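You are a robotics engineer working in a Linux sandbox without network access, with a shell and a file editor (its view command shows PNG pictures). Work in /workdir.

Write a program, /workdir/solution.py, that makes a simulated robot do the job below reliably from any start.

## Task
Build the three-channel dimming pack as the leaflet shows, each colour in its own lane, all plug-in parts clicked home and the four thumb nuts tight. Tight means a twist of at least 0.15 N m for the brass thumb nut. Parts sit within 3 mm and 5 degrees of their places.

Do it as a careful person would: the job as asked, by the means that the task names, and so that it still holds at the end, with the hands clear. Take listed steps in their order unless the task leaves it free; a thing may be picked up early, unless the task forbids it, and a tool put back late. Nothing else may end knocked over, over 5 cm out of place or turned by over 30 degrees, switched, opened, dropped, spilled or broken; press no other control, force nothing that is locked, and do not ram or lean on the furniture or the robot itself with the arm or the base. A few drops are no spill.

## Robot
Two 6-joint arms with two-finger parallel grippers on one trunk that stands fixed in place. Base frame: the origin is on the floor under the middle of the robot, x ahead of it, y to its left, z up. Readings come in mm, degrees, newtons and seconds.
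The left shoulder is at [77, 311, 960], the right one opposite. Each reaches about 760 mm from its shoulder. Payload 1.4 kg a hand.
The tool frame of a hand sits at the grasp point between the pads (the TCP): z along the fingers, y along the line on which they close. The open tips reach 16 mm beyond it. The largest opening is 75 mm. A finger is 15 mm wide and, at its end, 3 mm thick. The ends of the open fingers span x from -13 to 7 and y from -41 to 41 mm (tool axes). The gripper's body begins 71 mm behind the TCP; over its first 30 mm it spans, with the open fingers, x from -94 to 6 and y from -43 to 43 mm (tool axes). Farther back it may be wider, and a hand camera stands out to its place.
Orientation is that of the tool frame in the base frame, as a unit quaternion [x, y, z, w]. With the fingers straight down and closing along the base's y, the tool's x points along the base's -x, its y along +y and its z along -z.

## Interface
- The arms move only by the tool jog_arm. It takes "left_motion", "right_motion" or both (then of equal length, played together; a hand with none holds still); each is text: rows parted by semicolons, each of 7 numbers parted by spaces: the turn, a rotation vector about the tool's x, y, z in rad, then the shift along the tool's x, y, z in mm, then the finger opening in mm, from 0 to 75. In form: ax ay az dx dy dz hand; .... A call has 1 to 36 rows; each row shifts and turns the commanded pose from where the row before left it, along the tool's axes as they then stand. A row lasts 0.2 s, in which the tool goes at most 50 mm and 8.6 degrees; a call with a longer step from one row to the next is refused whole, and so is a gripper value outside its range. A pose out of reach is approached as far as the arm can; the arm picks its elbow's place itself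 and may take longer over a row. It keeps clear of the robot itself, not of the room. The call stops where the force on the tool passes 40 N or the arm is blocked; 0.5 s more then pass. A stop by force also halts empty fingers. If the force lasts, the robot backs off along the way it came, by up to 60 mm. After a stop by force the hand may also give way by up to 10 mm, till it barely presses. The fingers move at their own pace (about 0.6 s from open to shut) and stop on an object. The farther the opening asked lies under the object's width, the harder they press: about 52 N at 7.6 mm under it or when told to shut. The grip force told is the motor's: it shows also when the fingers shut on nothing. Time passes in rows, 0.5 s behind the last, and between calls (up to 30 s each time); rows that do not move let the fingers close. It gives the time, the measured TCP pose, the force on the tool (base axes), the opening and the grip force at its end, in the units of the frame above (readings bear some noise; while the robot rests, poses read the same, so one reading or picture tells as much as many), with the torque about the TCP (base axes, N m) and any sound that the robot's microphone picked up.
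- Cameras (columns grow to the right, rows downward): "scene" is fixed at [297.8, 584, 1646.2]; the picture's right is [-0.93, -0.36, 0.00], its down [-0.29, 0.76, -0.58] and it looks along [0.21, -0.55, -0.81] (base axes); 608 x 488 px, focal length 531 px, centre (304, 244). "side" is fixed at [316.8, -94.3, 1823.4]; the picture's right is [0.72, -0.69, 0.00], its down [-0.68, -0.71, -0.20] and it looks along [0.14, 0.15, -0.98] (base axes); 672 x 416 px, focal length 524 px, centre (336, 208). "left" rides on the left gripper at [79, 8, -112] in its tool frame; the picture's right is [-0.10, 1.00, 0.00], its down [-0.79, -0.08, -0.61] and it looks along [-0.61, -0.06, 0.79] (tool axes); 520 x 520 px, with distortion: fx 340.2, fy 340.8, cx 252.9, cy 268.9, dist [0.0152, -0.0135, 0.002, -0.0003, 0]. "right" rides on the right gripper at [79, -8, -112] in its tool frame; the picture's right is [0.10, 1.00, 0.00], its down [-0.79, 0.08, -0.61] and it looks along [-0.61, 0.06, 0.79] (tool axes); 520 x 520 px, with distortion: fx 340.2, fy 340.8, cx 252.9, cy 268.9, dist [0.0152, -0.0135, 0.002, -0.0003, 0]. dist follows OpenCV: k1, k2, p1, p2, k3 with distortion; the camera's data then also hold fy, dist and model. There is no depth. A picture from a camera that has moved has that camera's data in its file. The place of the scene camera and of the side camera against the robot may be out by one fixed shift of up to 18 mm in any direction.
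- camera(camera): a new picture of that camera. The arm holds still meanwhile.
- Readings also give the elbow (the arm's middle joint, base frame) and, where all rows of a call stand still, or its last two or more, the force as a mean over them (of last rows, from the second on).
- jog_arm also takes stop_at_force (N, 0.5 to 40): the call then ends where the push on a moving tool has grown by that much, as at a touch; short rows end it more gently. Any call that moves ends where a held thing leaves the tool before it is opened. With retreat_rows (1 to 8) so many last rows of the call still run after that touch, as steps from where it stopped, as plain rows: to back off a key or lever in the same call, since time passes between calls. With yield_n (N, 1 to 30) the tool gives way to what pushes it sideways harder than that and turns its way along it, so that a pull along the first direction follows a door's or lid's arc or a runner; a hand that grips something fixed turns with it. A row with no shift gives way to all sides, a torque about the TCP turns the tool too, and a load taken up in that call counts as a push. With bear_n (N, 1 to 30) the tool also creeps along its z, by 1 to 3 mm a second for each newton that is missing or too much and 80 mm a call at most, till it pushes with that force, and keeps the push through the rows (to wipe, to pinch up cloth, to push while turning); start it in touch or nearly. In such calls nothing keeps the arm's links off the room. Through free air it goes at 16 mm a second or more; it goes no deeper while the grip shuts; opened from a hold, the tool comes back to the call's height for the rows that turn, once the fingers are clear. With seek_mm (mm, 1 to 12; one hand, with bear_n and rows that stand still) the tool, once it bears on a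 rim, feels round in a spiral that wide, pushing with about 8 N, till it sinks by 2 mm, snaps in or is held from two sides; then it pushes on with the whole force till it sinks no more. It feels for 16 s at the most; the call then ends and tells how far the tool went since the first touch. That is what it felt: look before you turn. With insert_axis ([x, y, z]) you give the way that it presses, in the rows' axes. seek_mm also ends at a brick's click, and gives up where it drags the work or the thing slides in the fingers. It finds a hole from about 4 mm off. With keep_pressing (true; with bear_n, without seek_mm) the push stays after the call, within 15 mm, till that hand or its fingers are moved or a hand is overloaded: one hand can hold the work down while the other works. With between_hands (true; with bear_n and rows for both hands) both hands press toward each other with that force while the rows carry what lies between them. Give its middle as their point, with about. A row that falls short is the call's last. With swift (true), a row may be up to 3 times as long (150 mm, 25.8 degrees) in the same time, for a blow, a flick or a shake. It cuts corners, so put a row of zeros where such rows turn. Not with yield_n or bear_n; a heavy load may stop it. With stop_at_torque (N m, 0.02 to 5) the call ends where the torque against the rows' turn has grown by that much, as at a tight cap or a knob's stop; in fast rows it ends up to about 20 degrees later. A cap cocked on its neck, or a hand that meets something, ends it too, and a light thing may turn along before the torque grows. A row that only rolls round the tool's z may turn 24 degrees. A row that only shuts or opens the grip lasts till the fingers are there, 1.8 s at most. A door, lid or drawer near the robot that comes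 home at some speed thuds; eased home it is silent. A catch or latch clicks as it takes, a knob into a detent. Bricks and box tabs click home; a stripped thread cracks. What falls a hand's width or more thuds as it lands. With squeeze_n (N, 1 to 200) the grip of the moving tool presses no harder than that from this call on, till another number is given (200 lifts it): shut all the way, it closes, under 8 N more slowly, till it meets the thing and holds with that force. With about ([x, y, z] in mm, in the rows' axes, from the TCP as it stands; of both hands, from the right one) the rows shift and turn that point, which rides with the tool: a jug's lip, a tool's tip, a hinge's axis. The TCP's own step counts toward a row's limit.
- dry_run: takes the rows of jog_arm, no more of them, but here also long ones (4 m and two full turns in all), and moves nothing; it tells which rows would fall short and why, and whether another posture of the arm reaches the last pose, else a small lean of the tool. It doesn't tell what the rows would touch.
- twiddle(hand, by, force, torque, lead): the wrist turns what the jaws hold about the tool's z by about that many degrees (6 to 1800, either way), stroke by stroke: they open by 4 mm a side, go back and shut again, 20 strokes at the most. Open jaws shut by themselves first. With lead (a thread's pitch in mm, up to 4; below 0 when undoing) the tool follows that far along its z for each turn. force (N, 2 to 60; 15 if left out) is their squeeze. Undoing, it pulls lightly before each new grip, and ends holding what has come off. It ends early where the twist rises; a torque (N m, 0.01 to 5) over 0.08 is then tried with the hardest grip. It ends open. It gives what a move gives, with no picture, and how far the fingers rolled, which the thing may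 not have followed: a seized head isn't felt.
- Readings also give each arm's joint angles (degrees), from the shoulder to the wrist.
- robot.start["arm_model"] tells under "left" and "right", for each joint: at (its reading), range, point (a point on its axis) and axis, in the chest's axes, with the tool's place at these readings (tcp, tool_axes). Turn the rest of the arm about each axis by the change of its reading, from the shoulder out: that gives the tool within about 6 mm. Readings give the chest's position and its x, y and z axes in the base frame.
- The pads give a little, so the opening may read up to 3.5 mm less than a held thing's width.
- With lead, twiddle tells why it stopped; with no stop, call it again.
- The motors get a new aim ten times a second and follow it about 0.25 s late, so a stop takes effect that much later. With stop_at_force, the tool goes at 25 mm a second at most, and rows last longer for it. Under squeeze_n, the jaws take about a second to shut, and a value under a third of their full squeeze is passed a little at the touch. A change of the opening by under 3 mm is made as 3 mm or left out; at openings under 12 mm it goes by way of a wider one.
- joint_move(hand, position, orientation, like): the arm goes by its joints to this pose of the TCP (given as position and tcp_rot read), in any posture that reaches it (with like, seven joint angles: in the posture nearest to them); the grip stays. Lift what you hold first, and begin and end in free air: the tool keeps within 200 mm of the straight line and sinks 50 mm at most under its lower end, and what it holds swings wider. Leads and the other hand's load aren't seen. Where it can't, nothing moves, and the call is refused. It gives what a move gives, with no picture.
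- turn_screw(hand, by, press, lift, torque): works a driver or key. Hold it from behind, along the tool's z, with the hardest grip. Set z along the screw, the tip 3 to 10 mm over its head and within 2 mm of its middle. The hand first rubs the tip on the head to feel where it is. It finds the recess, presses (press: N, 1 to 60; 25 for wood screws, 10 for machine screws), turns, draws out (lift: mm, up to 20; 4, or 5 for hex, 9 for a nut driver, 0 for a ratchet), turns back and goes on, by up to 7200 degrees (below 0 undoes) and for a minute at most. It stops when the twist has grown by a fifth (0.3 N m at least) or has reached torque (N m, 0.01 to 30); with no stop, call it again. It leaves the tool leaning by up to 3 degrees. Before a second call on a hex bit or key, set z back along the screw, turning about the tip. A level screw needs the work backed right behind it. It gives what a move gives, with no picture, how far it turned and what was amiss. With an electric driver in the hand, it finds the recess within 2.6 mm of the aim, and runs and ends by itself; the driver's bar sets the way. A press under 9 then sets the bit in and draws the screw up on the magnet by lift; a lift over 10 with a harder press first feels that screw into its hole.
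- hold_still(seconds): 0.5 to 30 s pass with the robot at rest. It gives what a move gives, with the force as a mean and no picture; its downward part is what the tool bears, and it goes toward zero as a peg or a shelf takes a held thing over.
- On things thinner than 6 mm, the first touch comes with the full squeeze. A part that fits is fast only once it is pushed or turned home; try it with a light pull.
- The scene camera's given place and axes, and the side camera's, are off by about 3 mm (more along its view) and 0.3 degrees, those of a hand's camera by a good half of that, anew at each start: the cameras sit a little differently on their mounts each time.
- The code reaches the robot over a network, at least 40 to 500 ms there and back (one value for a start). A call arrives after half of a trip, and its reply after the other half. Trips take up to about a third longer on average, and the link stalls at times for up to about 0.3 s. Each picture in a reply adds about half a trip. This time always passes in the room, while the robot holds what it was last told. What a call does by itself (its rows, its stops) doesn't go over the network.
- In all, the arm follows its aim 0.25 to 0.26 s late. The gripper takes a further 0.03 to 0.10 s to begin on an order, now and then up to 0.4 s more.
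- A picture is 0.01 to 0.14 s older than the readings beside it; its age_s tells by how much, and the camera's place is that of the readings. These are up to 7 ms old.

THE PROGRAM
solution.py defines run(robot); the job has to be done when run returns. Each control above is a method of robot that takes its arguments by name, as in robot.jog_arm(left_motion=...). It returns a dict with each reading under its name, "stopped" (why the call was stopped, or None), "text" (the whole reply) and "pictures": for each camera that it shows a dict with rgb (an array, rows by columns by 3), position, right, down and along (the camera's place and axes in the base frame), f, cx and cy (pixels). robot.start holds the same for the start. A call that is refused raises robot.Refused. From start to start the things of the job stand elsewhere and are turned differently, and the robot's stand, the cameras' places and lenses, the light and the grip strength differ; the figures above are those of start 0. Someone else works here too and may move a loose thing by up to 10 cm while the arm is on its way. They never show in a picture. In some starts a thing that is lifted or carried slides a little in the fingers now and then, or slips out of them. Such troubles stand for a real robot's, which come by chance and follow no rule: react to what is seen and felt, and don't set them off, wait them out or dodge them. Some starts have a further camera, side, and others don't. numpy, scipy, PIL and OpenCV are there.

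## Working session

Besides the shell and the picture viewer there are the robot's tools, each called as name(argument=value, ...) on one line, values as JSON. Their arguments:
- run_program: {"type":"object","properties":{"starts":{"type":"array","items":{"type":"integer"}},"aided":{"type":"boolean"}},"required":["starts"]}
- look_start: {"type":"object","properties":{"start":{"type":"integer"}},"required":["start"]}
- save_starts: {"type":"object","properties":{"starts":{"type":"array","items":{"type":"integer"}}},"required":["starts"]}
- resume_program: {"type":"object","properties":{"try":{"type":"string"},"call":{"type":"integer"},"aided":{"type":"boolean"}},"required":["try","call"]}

Start 0 reads:
clock: 0.0
left_position: [260.6, 467.1, 1003.2]
left_tcp_rot: [-0.002, 1.0, 0.006, 0.003]
left_wrist_force: [1.0, 0.1, 0.8]
left_torque: [0.03, 0.0, -0.02]
left_finger_gap: 75.0
left_grasp_force: 0.1
left_joint angles: [-34.1, 4.9, 0.0, 94.1, 80.4, 90.4, -33.9]
left_elbow: [94.9, 324.1, 1223.0]
right_position: [310.7, -124.5, 971.9]
right_tcp_rot: [-0.002, 1.0, -0.003, 0.002]
right_wrist_force: [-0.2, 0.1, 0.0]
right_torque: [-0.01, -0.01, -0.01]
right_finger_gap: 75.0
right_grasp_force: 0.1
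right_joint angles: [31.0, 15.5, 0.0, 88.7, 75.7, 90.3, 30.8]
right_elbow: [138.1, -253.0, 1214.0]
chest position: [0.1, 0.2, 960.2]
chest axes: [[1.0, 0.0004, 0.0], [-0.0004, 1.0, 0.0], [0.0, 0.0, 1.0]]
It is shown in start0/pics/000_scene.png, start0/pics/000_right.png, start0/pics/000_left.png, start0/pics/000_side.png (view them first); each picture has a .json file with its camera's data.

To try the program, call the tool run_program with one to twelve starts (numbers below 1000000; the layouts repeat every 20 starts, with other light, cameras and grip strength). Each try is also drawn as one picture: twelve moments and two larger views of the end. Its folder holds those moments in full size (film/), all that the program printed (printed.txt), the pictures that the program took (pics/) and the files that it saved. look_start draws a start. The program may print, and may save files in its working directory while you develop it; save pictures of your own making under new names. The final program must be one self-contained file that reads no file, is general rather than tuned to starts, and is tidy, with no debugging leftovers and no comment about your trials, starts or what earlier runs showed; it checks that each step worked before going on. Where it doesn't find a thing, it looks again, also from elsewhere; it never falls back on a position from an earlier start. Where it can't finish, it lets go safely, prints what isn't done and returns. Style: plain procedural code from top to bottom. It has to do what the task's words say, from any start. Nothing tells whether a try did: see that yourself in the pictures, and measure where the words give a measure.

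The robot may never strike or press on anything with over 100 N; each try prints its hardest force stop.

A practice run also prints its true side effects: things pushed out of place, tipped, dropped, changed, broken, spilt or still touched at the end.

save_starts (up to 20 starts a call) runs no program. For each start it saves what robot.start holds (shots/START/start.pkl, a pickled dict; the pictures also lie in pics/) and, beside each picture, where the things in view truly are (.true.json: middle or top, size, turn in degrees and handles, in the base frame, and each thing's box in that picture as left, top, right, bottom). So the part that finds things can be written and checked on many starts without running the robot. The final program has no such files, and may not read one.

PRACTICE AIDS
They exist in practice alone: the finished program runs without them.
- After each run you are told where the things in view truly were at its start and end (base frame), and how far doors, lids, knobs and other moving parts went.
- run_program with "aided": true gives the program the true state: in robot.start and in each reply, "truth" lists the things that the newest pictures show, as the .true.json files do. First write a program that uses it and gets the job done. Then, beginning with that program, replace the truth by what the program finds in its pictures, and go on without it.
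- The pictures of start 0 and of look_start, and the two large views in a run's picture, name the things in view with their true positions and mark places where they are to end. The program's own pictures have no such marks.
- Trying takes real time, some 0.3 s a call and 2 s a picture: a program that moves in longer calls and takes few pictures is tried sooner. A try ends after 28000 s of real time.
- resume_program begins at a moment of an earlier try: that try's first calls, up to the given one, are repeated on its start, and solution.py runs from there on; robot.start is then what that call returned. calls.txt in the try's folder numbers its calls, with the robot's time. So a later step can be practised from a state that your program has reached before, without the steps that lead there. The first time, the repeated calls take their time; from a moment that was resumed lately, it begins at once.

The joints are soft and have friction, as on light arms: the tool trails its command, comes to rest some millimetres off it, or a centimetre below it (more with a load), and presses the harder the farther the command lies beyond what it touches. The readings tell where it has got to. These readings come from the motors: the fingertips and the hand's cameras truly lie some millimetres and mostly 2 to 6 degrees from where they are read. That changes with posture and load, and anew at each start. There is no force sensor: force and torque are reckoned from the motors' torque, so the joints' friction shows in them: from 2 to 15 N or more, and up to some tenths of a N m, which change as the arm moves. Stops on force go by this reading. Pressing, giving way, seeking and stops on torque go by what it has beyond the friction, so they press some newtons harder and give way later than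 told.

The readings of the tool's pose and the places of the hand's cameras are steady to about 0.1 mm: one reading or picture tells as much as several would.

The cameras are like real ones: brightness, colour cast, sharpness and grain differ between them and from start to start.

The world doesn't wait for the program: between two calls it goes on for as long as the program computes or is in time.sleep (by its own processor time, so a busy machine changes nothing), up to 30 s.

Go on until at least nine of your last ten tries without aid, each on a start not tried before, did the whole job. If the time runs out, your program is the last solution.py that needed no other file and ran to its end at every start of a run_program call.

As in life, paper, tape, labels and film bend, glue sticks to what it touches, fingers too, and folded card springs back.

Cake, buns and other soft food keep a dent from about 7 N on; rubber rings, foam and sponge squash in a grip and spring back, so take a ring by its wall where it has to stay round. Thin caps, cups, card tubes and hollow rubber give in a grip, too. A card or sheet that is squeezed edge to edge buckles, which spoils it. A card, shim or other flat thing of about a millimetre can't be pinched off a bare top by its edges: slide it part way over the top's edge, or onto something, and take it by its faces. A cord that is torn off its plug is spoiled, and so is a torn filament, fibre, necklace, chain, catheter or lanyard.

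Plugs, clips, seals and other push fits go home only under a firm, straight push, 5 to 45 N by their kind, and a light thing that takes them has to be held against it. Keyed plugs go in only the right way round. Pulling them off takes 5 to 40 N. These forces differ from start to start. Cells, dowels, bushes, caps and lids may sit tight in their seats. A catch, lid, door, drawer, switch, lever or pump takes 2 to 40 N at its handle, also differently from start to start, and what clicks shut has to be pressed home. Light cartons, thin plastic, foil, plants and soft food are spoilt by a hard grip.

```bash
cd /workdir; ls -laR . | head -50; cat start0/pics/*.json; nproc; python3 --version
```

```text
.:
total 16
drwxr-xr-x  4 agent agent 4096 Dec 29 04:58 .
drwxr-xr-x 22 root  root  4096 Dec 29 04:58 ..
drwxr-xr-x  2 agent agent 4096 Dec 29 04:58 pics
drwxr-xr-x  3 agent agent 4096 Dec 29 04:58 start0

./pics:
total 8
drwxr-xr-x 2 agent agent 4096 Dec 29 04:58 .
drwxr-xr-x 4 agent agent 4096 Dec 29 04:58 ..

./start0:
total 12
drwxr-xr-x 3 agent agent 4096 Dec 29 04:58 .
drwxr-xr-x 4 agent agent 4096 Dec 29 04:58 ..
drwxr-xr-x 2 agent agent 4096 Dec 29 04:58 pics

./start0/pics:
total 1752
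drwxr-xr-x 2 agent agent   4096 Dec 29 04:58 .
drwxr-xr-x 3 agent agent   4096 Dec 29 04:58 ..
-rw-r--r-- 1 agent agent    275 Jan  1  1970 000_left.json
-rw-r--r-- 1 agent agent 363987 Jan  1  1970 000_left.png
-rw-r--r-- 1 agent agent    273 Jan  1  1970 000_right.json
-rw-r--r-- 1 agent agent 411395 Jan  1  1970 000_right.png
-rw-r--r-- 1 agent agent    196 Jan  1  1970 000_scene.json
-rw-r--r-- 1 agent agent 550932 Jan  1  1970 000_scene.png
-rw-r--r-- 1 agent agent    195 Jan  1  1970 000_side.json
-rw-r--r-- 1 agent agent 437613 Jan  1  1970 000_side.png
{"position": [181.5, 472.6, 1115.3], "right": [0.0933, 0.9956, 0.0141], "down": [0.7846, -0.0822, 0.6145], "along": [0.6129, -0.0463, -0.7888], "f": 340.2, "cx": 252.9, "cy": 268.9, "fy": 340.8, "dist": [0.0152, -0.0135, 0.002, -0.0003, 0], "model": "radial", "age_s": 0.101}{"position": [231.3, -131.7, 1084.0], "right": [-0.1018, 0.9948, -0.0032], "down": [0.7842, 0.0822, 0.615], "along": [0.6121, 0.06, -0.7885], "f": 340.2, "cx": 252.9, "cy": 268.9, "fy": 340.8, "dist": [0.0152, -0.0135, 0.002, -0.0003, 0], "model": "radial", "age_s": 0.093}{"position": [297.8, 584.0, 1646.2], "right": [-0.9328, -0.3603, 0.0], "down": [-0.2923, 0.7568, -0.5846], "along": [0.2107, -0.5453, -0.8113], "f": 531.0, "cx": 304.0, "cy": 244.0, "age_s": 0.08}{"position": [316.8, -94.3, 1823.4], "right": [0.7212, -0.6927, 0.0], "down": [-0.6784, -0.7063, -0.2025], "along": [0.1402, 0.146, -0.9793], "f": 523.8, "cx": 336.0, "cy": 208.0, "age_s": 0.091}2
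Python 3.13.15
```

View /workdir/start0/pics/000_scene.png

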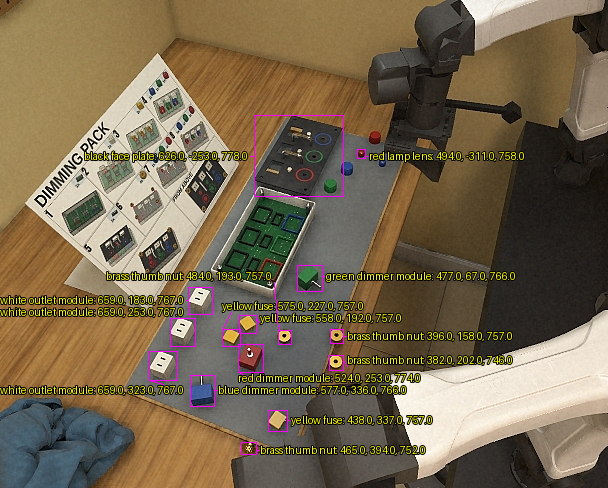

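View /workdir/start0/pics/000_right.png

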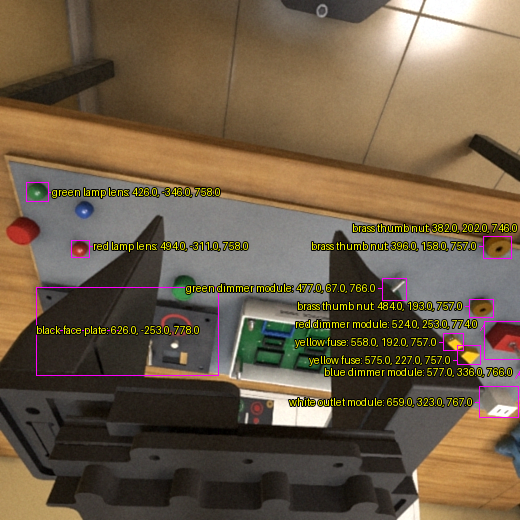

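View /workdir/start0/pics/000_left.png

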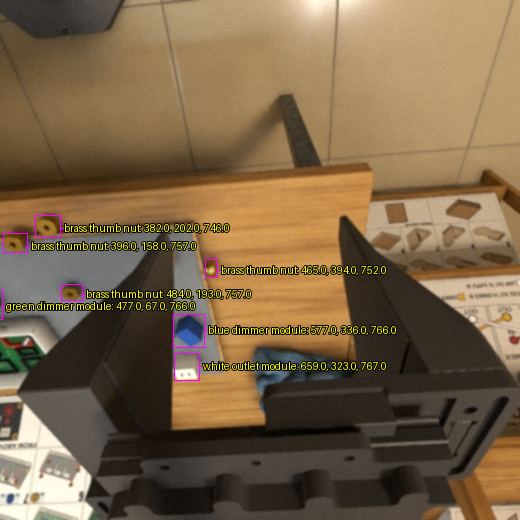

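View /workdir/start0/pics/000_side.png

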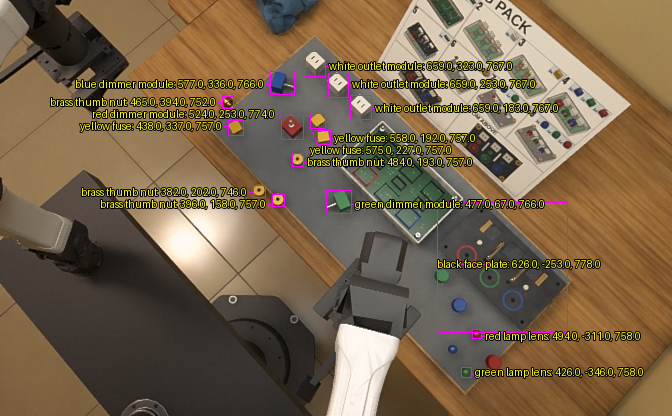

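save_starts(starts=[0,1,2,3,4,5,6,7,8,9,10,11,12,13,14,15,16,17,18,19])

```text
shots/0: start.pkl, pics/000_scene.true.json, pics/000_right.true.json, pics/000_left.true.json, pics/000_side.true.json
shots/1: start.pkl, pics/000_scene.true.json, pics/000_right.true.json, pics/000_left.true.json, pics/000_side.true.json
shots/2: start.pkl, pics/000_scene.true.json, pics/000_right.true.json, pics/000_left.true.json, pics/000_side.true.json
shots/3: start.pkl, pics/000_scene.true.json, pics/000_right.true.json, pics/000_left.true.json, pics/000_side.true.json
shots/4: start.pkl, pics/000_scene.true.json, pics/000_right.true.json, pics/000_left.true.json, pics/000_side.true.json
shots/5: start.pkl, pics/000_scene.true.json, pics/000_right.true.json, pics/000_left.true.json, pics/000_side.true.json
shots/6: start.pkl, pics/000_scene.true.json, pics/000_right.true.json, pics/000_left.true.json, pics/000_side.true.json
shots/7: start.pkl, pics/000_scene.true.json, pics/000_right.true.json, pics/000_left.true.json, pics/000_side.true.json
shots/8: start.pkl, pics/000_scene.true.json, pics/000_right.true.json, pics/000_left.true.json, pics/000_side.true.json
shots/9: start.pkl, pics/000_scene.true.json, pics/000_right.true.json, pics/000_left.true.json, pics/000_side.true.json
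shots/10: start.pkl, pics/000_scene.true.json, pics/000_right.true.json, pics/000_left.true.json, pics/000_side.true.json
shots/11: start.pkl, pics/000_scene.true.json, pics/000_right.true.json, pics/000_left.true.json, pics/000_side.true.json
shots/12: start.pkl, pics/000_scene.true.json, pics/000_right.true.json, pics/000_left.true.json, pics/000_side.true.json
shots/13: start.pkl, pics/000_scene.true.json, pics/000_right.true.json, pics/000_left.true.json, pics/000_side.true.json
shots/14: start.pkl, pics/000_scene.true.json, pics/000_right.true.json, pics/000_left.true.json, pics/000_side.true.json
shots/15: start.pkl, pics/000_scene.true.json, pics/000_right.true.json, pics/000_left.true.json, pics/000_side.true.json
shots/16: start.pkl, pics/000_scene.true.json, pics/000_right.true.json, pics/000_left.true.json, pics/000_side.true.json
shots/17: start.pkl, pics/000_scene.true.json, pics/000_right.true.json, pics/000_left.true.json, pics/000_side.true.json
shots/18: start.pkl, pics/000_scene.true.json, pics/000_right.true.json, pics/000_left.true.json, pics/000_side.true.json
shots/19: start.pkl, pics/000_scene.true.json, pics/000_right.true.json, pics/000_left.true.json, pics/000_side.true.json
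```

```bash
cd /workdir; ls -R shots/0; cat shots/0/pics/000_scene.true.json; echo; python3 -c "
import pickle
s=pickle.load(open('shots/0/start.pkl','rb'))
for k,v in s.items():
    if k=='pictures':
        for c,p in v.items(): print(c,{kk:(vv if kk!='rgb' else vv.shape) for kk,vv in p.items()})
    else: print(k,':',v)
"; pip list 2>/dev/null; free -g; which gcc g++ cc
```

```text
shots/0:
pics
start.pkl

shots/0/pics:
000_left.json
000_left.png
000_left.true.json
000_right.json
000_right.png
000_right.true.json
000_scene.json
000_scene.png
000_scene.true.json
000_side.json
000_side.png
000_side.true.json
{"time_s": 0.0, "things": [{"name": "black face plate", "centre": [626.0, -253.0, 778.0], "size": [232.0, 132.0, 31.0], "yaw": -90.0, "tilt": 0, "foot_top_z": [762.0, 794.0], "box": [254, 115, 343, 196]}, {"name": "white outlet module", "centre": [659.0, 323.0, 767.0], "size": [34.0, 28.0, 33.0], "yaw": -90.0, "tilt": 0, "foot_top_z": [751.0, 784.0], "box": [149, 351, 177, 380]}, {"name": "white outlet module", "centre": [659.0, 253.0, 767.0], "size": [34.0, 28.0, 33.0], "yaw": -90.0, "tilt": 0, "foot_top_z": [751.0, 784.0], "box": [170, 318, 195, 346]}, {"name": "white outlet module", "centre": [659.0, 183.0, 767.0], "size": [34.0, 28.0, 33.0], "yaw": -90.0, "tilt": 0, "foot_top_z": [751.0, 784.0], "box": [188, 287, 212, 314]}, {"name": "yellow fuse", "centre": [438.0, 337.0, 757.0], "size": [24.0, 12.0, 22.0], "yaw": -103.0, "tilt": 90, "foot_top_z": [751.0, 763.0], "box": [268, 410, 287, 431]}, {"name": "yellow fuse", "centre": [575.0, 227.0, 757.0], "size": [24.0, 12.0, 22.0], "yaw": -4.0, "tilt": 90, "foot_top_z": [751.0, 763.0], "box": [222, 329, 240, 346]}, {"name": "yellow fuse", "centre": [558.0, 192.0, 757.0], "size": [24.0, 12.0, 22.0], "yaw": -33.0, "tilt":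 90, "foot_top_z": [751.0, 763.0], "box": [239, 315, 256, 333]}, {"name": "red dimmer module", "centre": [524.0, 253.0, 774.0], "size": [36.0, 30.0, 46.0], "yaw": -90.0, "tilt": 0, "foot_top_z": [751.0, 797.0], "box": [238, 344, 263, 372]}, {"name": "green dimmer module", "centre": [477.0, 67.0, 766.0], "size": [36.0, 30.0, 46.0], "yaw": -111.0, "tilt": 90, "foot_top_z": [751.0, 781.0], "box": [297, 265, 322, 291]}, {"name": "blue dimmer module", "centre": [577.0, 336.0, 766.0], "size": [36.0, 30.0, 46.0], "yaw": 30.0, "tilt": 90, "foot_top_z": [751.0, 781.0], "box": [190, 375, 214, 406]}, {"name": "brass thumb nut", "centre": [465.0, 394.0, 752.0], "size": [24.0, 24.0, 13.0], "yaw": 0.0, "tilt": 90, "foot_top_z": [735.0, 769.0], "box": [241, 442, 256, 454]}, {"name": "brass thumb nut", "centre": [396.0, 158.0, 757.0], "size": [24.0, 24.0, 13.0], "yaw": 123.0, "tilt": 0, "foot_top_z": [751.0, 764.0], "box": [330, 329, 343, 343]}, {"name": "brass thumb nut", "centre": [484.0, 193.0, 757.0], "size": [24.0, 24.0, 13.0], "yaw": -63.0, "tilt": 0, "foot_top_z": [751.0, 764.0], "box": [278, 330, 291, 344]}, {"name": "brass thumb nut", "centre": [382.0, 202.0, 746.0], "size": [24.0, 24.0, 13.0], "yaw": -27.0, "tilt": 0, "foot_top_z": [740.0, 753.0], "box": [329, 355, 343, 370]}, {"name": "red lamp lens", "centre": [494.0, -311.0, 758.0], "size": [17.0, 17.0, 13.0], "yaw": 68.0, "tilt": 0, "foot_top_z": [751.0, 764.0], "box": [357, 149, 365, 158]}, {"name": "green lamp lens", "centre": [426.0, -346.0, 758.0], "size": [17.0, 17.0, 13.0], "yaw": -166.0, "tilt": 0, "foot_top_z": [751.0, 764.0]}]}
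stopped : None
text : clock: 0.0
left_position: [260.6, 467.1, 1003.2]
left_tcp_rot: [-0.002, 1.0, 0.006, 0.003]
left_wrist_force: [1.0, 0.1, 0.8]
left_torque: [0.03, 0.0, -0.02]
left_finger_gap: 75.0
left_grasp_force: 0.1
left_joint angles: [-34.1, 4.9, 0.0, 94.1, 80.4, 90.4, -33.9]
left_elbow: [94.9, 324.1, 1223.0]
right_position: [310.7, -124.5, 971.9]
right_tcp_rot: [-0.002, 1.0, -0.003, 0.002]
right_wrist_force: [-0.2, 0.1, 0.0]
right_torque: [-0.01, -0.01, -0.01]
right_finger_gap: 75.0
right_grasp_force: 0.1
right_joint angles: [31.0, 15.5, 0.0, 88.7, 75.7, 90.3, 30.8]
right_elbow: [138.1, -253.0, 1214.0]
chest position: [0.1, 0.2, 960.2]
chest axes: [[1.0, 0.0004, 0.0], [-0.0004, 1.0, 0.0], [0.0, 0.0, 1.0]]
clock : 0.0
left_position : [260.6, 467.1, 1003.2]
left_tcp_rot : [-0.002, 1.0, 0.006, 0.003]
left_wrist_force : [1.0, 0.1, 0.8]
left_torque : [0.03, 0.0, -0.02]
left_finger_gap : 75.0
left_grasp_force : 0.1
left_joint angles : [-34.1, 4.9, 0.0, 94.1, 80.4, 90.4, -33.9]
left_elbow : [94.9, 324.1, 1223.0]
right_position : [310.7, -124.5, 971.9]
right_tcp_rot : [-0.002, 1.0, -0.003, 0.002]
right_wrist_force : [-0.2, 0.1, 0.0]
right_torque : [-0.01, -0.01, -0.01]
right_finger_gap : 75.0
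right_grasp_force : 0.1
right_joint angles : [31.0, 15.5, 0.0, 88.7, 75.7, 90.3, 30.8]
right_elbow : [138.1, -253.0, 1214.0]
chest position : [0.1, 0.2, 960.2]
chest axes : [[1.0, 0.0004, 0.0], [-0.0004, 1.0, 0.0], [0.0, 0.0, 1.0]]
scene {'position': array([ 297.8,  584. , 1646.2]), 'right': array([-0.9328, -0.3603,  0.    ]), 'down': array([-0.2923,  0.7568, -0.5846]), 'along': array([ 0.2107, -0.5453, -0.8113]), 'f': 531.0, 'cx': 304.0, 'cy': 244.0, 'age_s': 0.08, 'rgb': (488, 608, 3)}
right {'position': array([ 231.3, -131.7, 1084. ]), 'right': array([-0.1018,  0.9948, -0.0032]), 'down': array([0.7842, 0.0822, 0.615 ]), 'along': array([ 0.6121,  0.06  , -0.7885]), 'f': 340.2, 'cx': 252.9, 'cy': 268.9, 'fy': 340.8, 'dist': array([ 0.0152, -0.0135,  0.002 , -0.0003,  0.    ]), 'model': 'radial', 'age_s': 0.093, 'rgb': (520, 520, 3)}
left {'position': array([ 181.5,  472.6, 1115.3]), 'right': array([0.0933, 0.9956, 0.0141]), 'down': array([ 0.7846, -0.0822,  0.6145]), 'along': array([ 0.6129, -0.0463, -0.7888]), 'f': 340.2, 'cx': 252.9, 'cy': 268.9, 'fy': 340.8, 'dist': array([ 0.0152, -0.0135,  0.002 , -0.0003,  0.    ]), 'model': 'radial', 'age_s': 0.101, 'rgb': (520, 520, 3)}
side {'position': array([ 316.8,  -94.3, 1823.4]), 'right': array([ 0.7212, -0.6927,  0.    ]), 'down': array([-0.6784, -0.7063, -0.2025]), 'along': array([ 0.1402,  0.146 , -0.9793]), 'f': 523.8, 'cx': 336.0, 'cy': 208.0, 'age_s': 0.091, 'rgb': (416, 672, 3)}
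arm_model : {'left': {'at': [-34.08, 4.9, 0.0, 94.11, 80.39, 90.42, -33.91], 'range': [[-148.0, 173.0], [-88.0, 118.0], [0.0, 0.0], [2.0, 175.0], [-88.0, 88.0], [2.0, 178.0], [-118.0, 118.0]], 'point': [[60.0, 300.0, -40.9], [76.6, 311.2, 0.0], [76.6, 311.2, 0.0], [95.3, 323.8, 263.0], [303.5, 464.7, 283.9], [336.8, 487.3, 210.3], [304.3, 465.6, 174.6]], 'axis': [[0.0, 0.0, -1.0], [-0.5603, 0.8283, 0.0], [0.0, 0.0, 0.0], [-0.5603, 0.8283, 0.0], [-0.5603, 0.8283, 0.0], [0.8282, 0.5603, 0.0104], [-0.0045, -0.0119, 0.9999]], 'slides': [False, False, False, False, False, False, False], 'tcp': [260.8, 467.0, 43.4], 'tool_axes': [[-1.0, -0.0029, -0.0045], [-0.003, 0.9999, 0.0119], [0.0045, 0.0119, -0.9999]]}, 'right': {'at': [30.96, 15.49, 0.0, 88.73, 75.7, 90.35, 30.79], 'range': [[-148.0, 173.0], [-88.0, 118.0], [0.0, 0.0], [2.0, 175.0], [-88.0, 88.0], [2.0, 178.0], [-118.0, 118.0]], 'point': [[60.0, -300.0, -40.9], [77.1, -289.7, 0.0], [77.1, -289.7, 0.0], [137.6, -253.4, 254.4], [353.9, -123.6, 252.4], [387.9, -103.3, 178.4], [354.1, -123.8, 143.1]], 'axis': [[0.0, 0.0, 1.0], [-0.5145, 0.8575, 0.0], [0.0, 0.0, 0.0], [-0.5145, 0.8575, 0.0], [-0.5145, 0.8575, 0.0], [-0.8575, -0.5145, -0.0014], [0.0043, -0.0045, -1.0]], 'slides': [False, False, False, False, False, False, False], 'tcp': [310.7, -124.5, 11.9], 'tool_axes': [[-1.0, -0.003, -0.0043], [-0.0029, 1.0, -0.0045], [0.0043, -0.0045, -1.0]]}}
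               total        used        free      shared  buff/cache   available
Mem:               3           0           3           0           0           3
Swap:              0           0           0which: no gcc in (/usr/local/sbin:/usr/local/bin:/usr/sbin:/usr/bin:/sbin:/bin)
which: no g++ in (/usr/local/sbin:/usr/local/bin:/usr/sbin:/usr/bin:/sbin:/bin)
which: no cc in (/usr/local/sbin:/usr/local/bin:/usr/sbin:/usr/bin:/sbin:/bin)
```

```bash
cd /workdir; python3 -m pip list 2>/dev/null; python3 -c "import cv2,scipy,numpy,PIL;print(cv2.__version__,scipy.__version__,numpy.__version__,PIL.__version__)"; mkdir -p dev tmp; cat > dev/sheet.py <<'E'
import pickle,numpy as np,cv2,sys
def load(i): return pickle.load(open(f'/workdir/shots/{i}/start.pkl','rb'))
if __name__=='__main__':
  for cam in ['scene','side']:
    for g in range(0,20,6):
        ims=[]
        for i in range(g,g+6):
            im=np.zeros((520,700,3),np.uint8)
            if i<20:
              p=load(i)['pictures']
              if cam in p:
                r=p[cam]['rgb'][:520,:700]; im[:r.shape[0],:r.shape[1]]=r
              cv2.putText(im,str(i),(5,25),0,0.9,(255,255,0),2)
            ims.append(im)
        S=np.vstack([np.hstack(ims[:3]),np.hstack(ims[3:])])
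        cv2.imwrite(f'/workdir/tmp/sheet_{cam}_{g}.png',S[:,:,::-1])
E
python3 dev/sheet.py; python3 -c "
import sys; sys.path.insert(0,'dev')
from sheet import *
for i in range(20):
    s=load(i); print(i,[(c,p['rgb'].shape[:2],round(p['f'])) for c,p in s['pictures'].items()], s['pictures']['scene']['position'], s['chest position'], s['left_position'],s['right_position'])
"
```

```text
4.12.0 1.16.1 2.3.5 12.3.0
0 [('scene', (488, 608), 531), ('right', (520, 520), 340), ('left', (520, 520), 340), ('side', (416, 672), 524)] [ 297.8  584.  1646.2] [0.1, 0.2, 960.2] [260.6, 467.1, 1003.2] [310.7, -124.5, 971.9]
1 [('scene', (488, 608), 513), ('right', (520, 520), 340), ('left', (520, 520), 340), ('side', (416, 672), 519)] [ 832.2 -147.8 1645.7] [0.1, -0.1, 960.0] [294.0, 157.1, 1026.6] [304.6, -134.0, 971.4]
2 [('scene', (488, 608), 660), ('right', (520, 520), 340), ('left', (520, 520), 340), ('side', (416, 672), 572)] [ 876.3  345.4 1666.6] [-0.1, 0.1, 960.1] [300.5, 399.1, 1001.8] [206.5, -516.3, 972.9]
3 [('scene', (488, 608), 532), ('right', (520, 520), 340), ('left', (520, 520), 340), ('side', (416, 672), 568)] [ 934.7 -321.6 1669. ] [0.1, 0.1, 959.8] [289.9, 423.2, 995.8] [315.0, -234.5, 1001.1]
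4 [('scene', (488, 608), 557), ('right', (520, 520), 340), ('left', (520, 520), 340), ('side', (416, 672), 484)] [ 889.1  530.6 1490.3] [-0.0, -0.0, 960.1] [273.6, 444.6, 971.3] [289.0, -167.5, 1014.6]
5 [('scene', (488, 608), 582), ('right', (520, 520), 340), ('left', (520, 520), 340), ('side', (416, 672), 450)] [ 795.9  491.1 1576.1] [-0.0, -0.1, 960.0] [288.6, 424.6, 970.3] [314.9, -237.2, 1031.3]
6 [('scene', (488, 608), 548), ('right', (520, 520), 340), ('left', (520, 520), 340), ('side', (416, 672), 438)] [ 876.1  356.6 1644.9] [0.1, 0.0, 959.9] [272.8, 453.7, 971.3] [312.5, -120.0, 971.9]
7 [('scene', (488, 608), 670), ('right', (520, 520), 340), ('left', (520, 520), 340), ('side', (416, 672), 456)] [ 787.3  620.6 1868. ] [-0.1, 0.1, 960.0] [312.7, 116.4, 972.4] [258.4, -85.4, 1013.9]
8 [('scene', (488, 608), 587), ('right', (520, 520), 340), ('left', (520, 520), 340), ('side', (416, 672), 498)] [ 787.5  551.4 1541.7] [-0.2, -0.1, 960.0] [285.3, 425.1, 995.9] [311.5, -242.6, 972.4]
9 [('scene', (488, 608), 573), ('right', (520, 520), 340), ('left', (520, 520), 340), ('side', (416, 672), 445)] [ 773.1  661.4 1395.9] [-0.1, -0.0, 960.1] [284.3, 428.1, 970.0] [297.8, -153.4, 972.2]
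10 [('scene', (488, 608), 606), ('right', (520, 520), 340), ('left', (520, 520), 340), ('side', (416, 672), 448)] [ 630.5  746.1 1435.4] [0.1, -0.0, 959.9] [289.0, 419.7, 972.1] [323.7, -228.3, 972.3]
11 [('scene', (488, 608), 601), ('right', (520, 520), 340), ('left', (520, 520), 340), ('side', (416, 672), 572)] [ 767.9  611.  1589.8] [-0.1, -0.2, 959.9] [250.5, 475.9, 970.0] [249.2, -109.2, 1026.5]
12 [('scene', (488, 608), 546), ('right', (520, 520), 340), ('left', (520, 520), 340), ('side', (416, 672), 485)] [ 497.7  657.  1379.2] [0.2, -0.1, 960.0] [271.5, 33.4, 973.1] [311.0, -243.3, 1028.1]
13 [('scene', (488, 608), 535), ('right', (520, 520), 340), ('left', (520, 520), 340), ('side', (416, 672), 572)] [ 808.3 -319.4 1630.2] [0.0, 0.1, 960.2] [273.8, 4.0, 973.4] [316.8, -322.1, 972.2]
14 [('scene', (488, 608), 500), ('right', (520, 520), 340), ('left', (520, 520), 340), ('side', (416, 672), 572)] [ 802.6 -483.2 1572.4] [-0.1, -0.1, 960.1] [273.3, 18.0, 973.1] [306.9, -247.4, 1011.0]
15 [('scene', (488, 608), 549), ('right', (520, 520), 340), ('left', (520, 520), 340), ('side', (416, 672), 572)] [ 562.7  730.9 1414.3] [0.1, -0.1, 960.0] [312.1, 120.2, 972.3] [305.0, -134.1, 1000.9]
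16 [('scene', (488, 608), 543), ('right', (520, 520), 340), ('left', (520, 520), 340), ('side', (416, 672), 572)] [ 596.9  691.2 1586.8] [0.0, -0.2, 960.2] [244.8, 485.6, 1009.9] [264.6, -68.2, 971.4]
17 [('scene', (488, 608), 563), ('right', (520, 520), 340), ('left', (520, 520), 340), ('side', (416, 672), 524)] [ 867.3 -171.8 1588.6] [-0.1, 0.1, 960.1] [329.3, 217.0, 998.3] [272.8, -24.8, 971.4]
18 [('scene', (488, 608), 591), ('right', (520, 520), 340), ('left', (520, 520), 340), ('side', (416, 672), 572)] [ 898.1  -58.1 1663.6] [0.0, -0.2, 960.0] [313.6, 113.5, 972.4] [309.9, -122.9, 995.3]
19 [('scene', (488, 608), 510), ('right', (520, 520), 340), ('left', (520, 520), 340), ('side', (416, 672), 572)] [ 737.5  663.8 1365. ] [-0.0, 0.1, 960.0] [363.1, 228.8, 972.4] [315.4, -107.5, 971.7]
```

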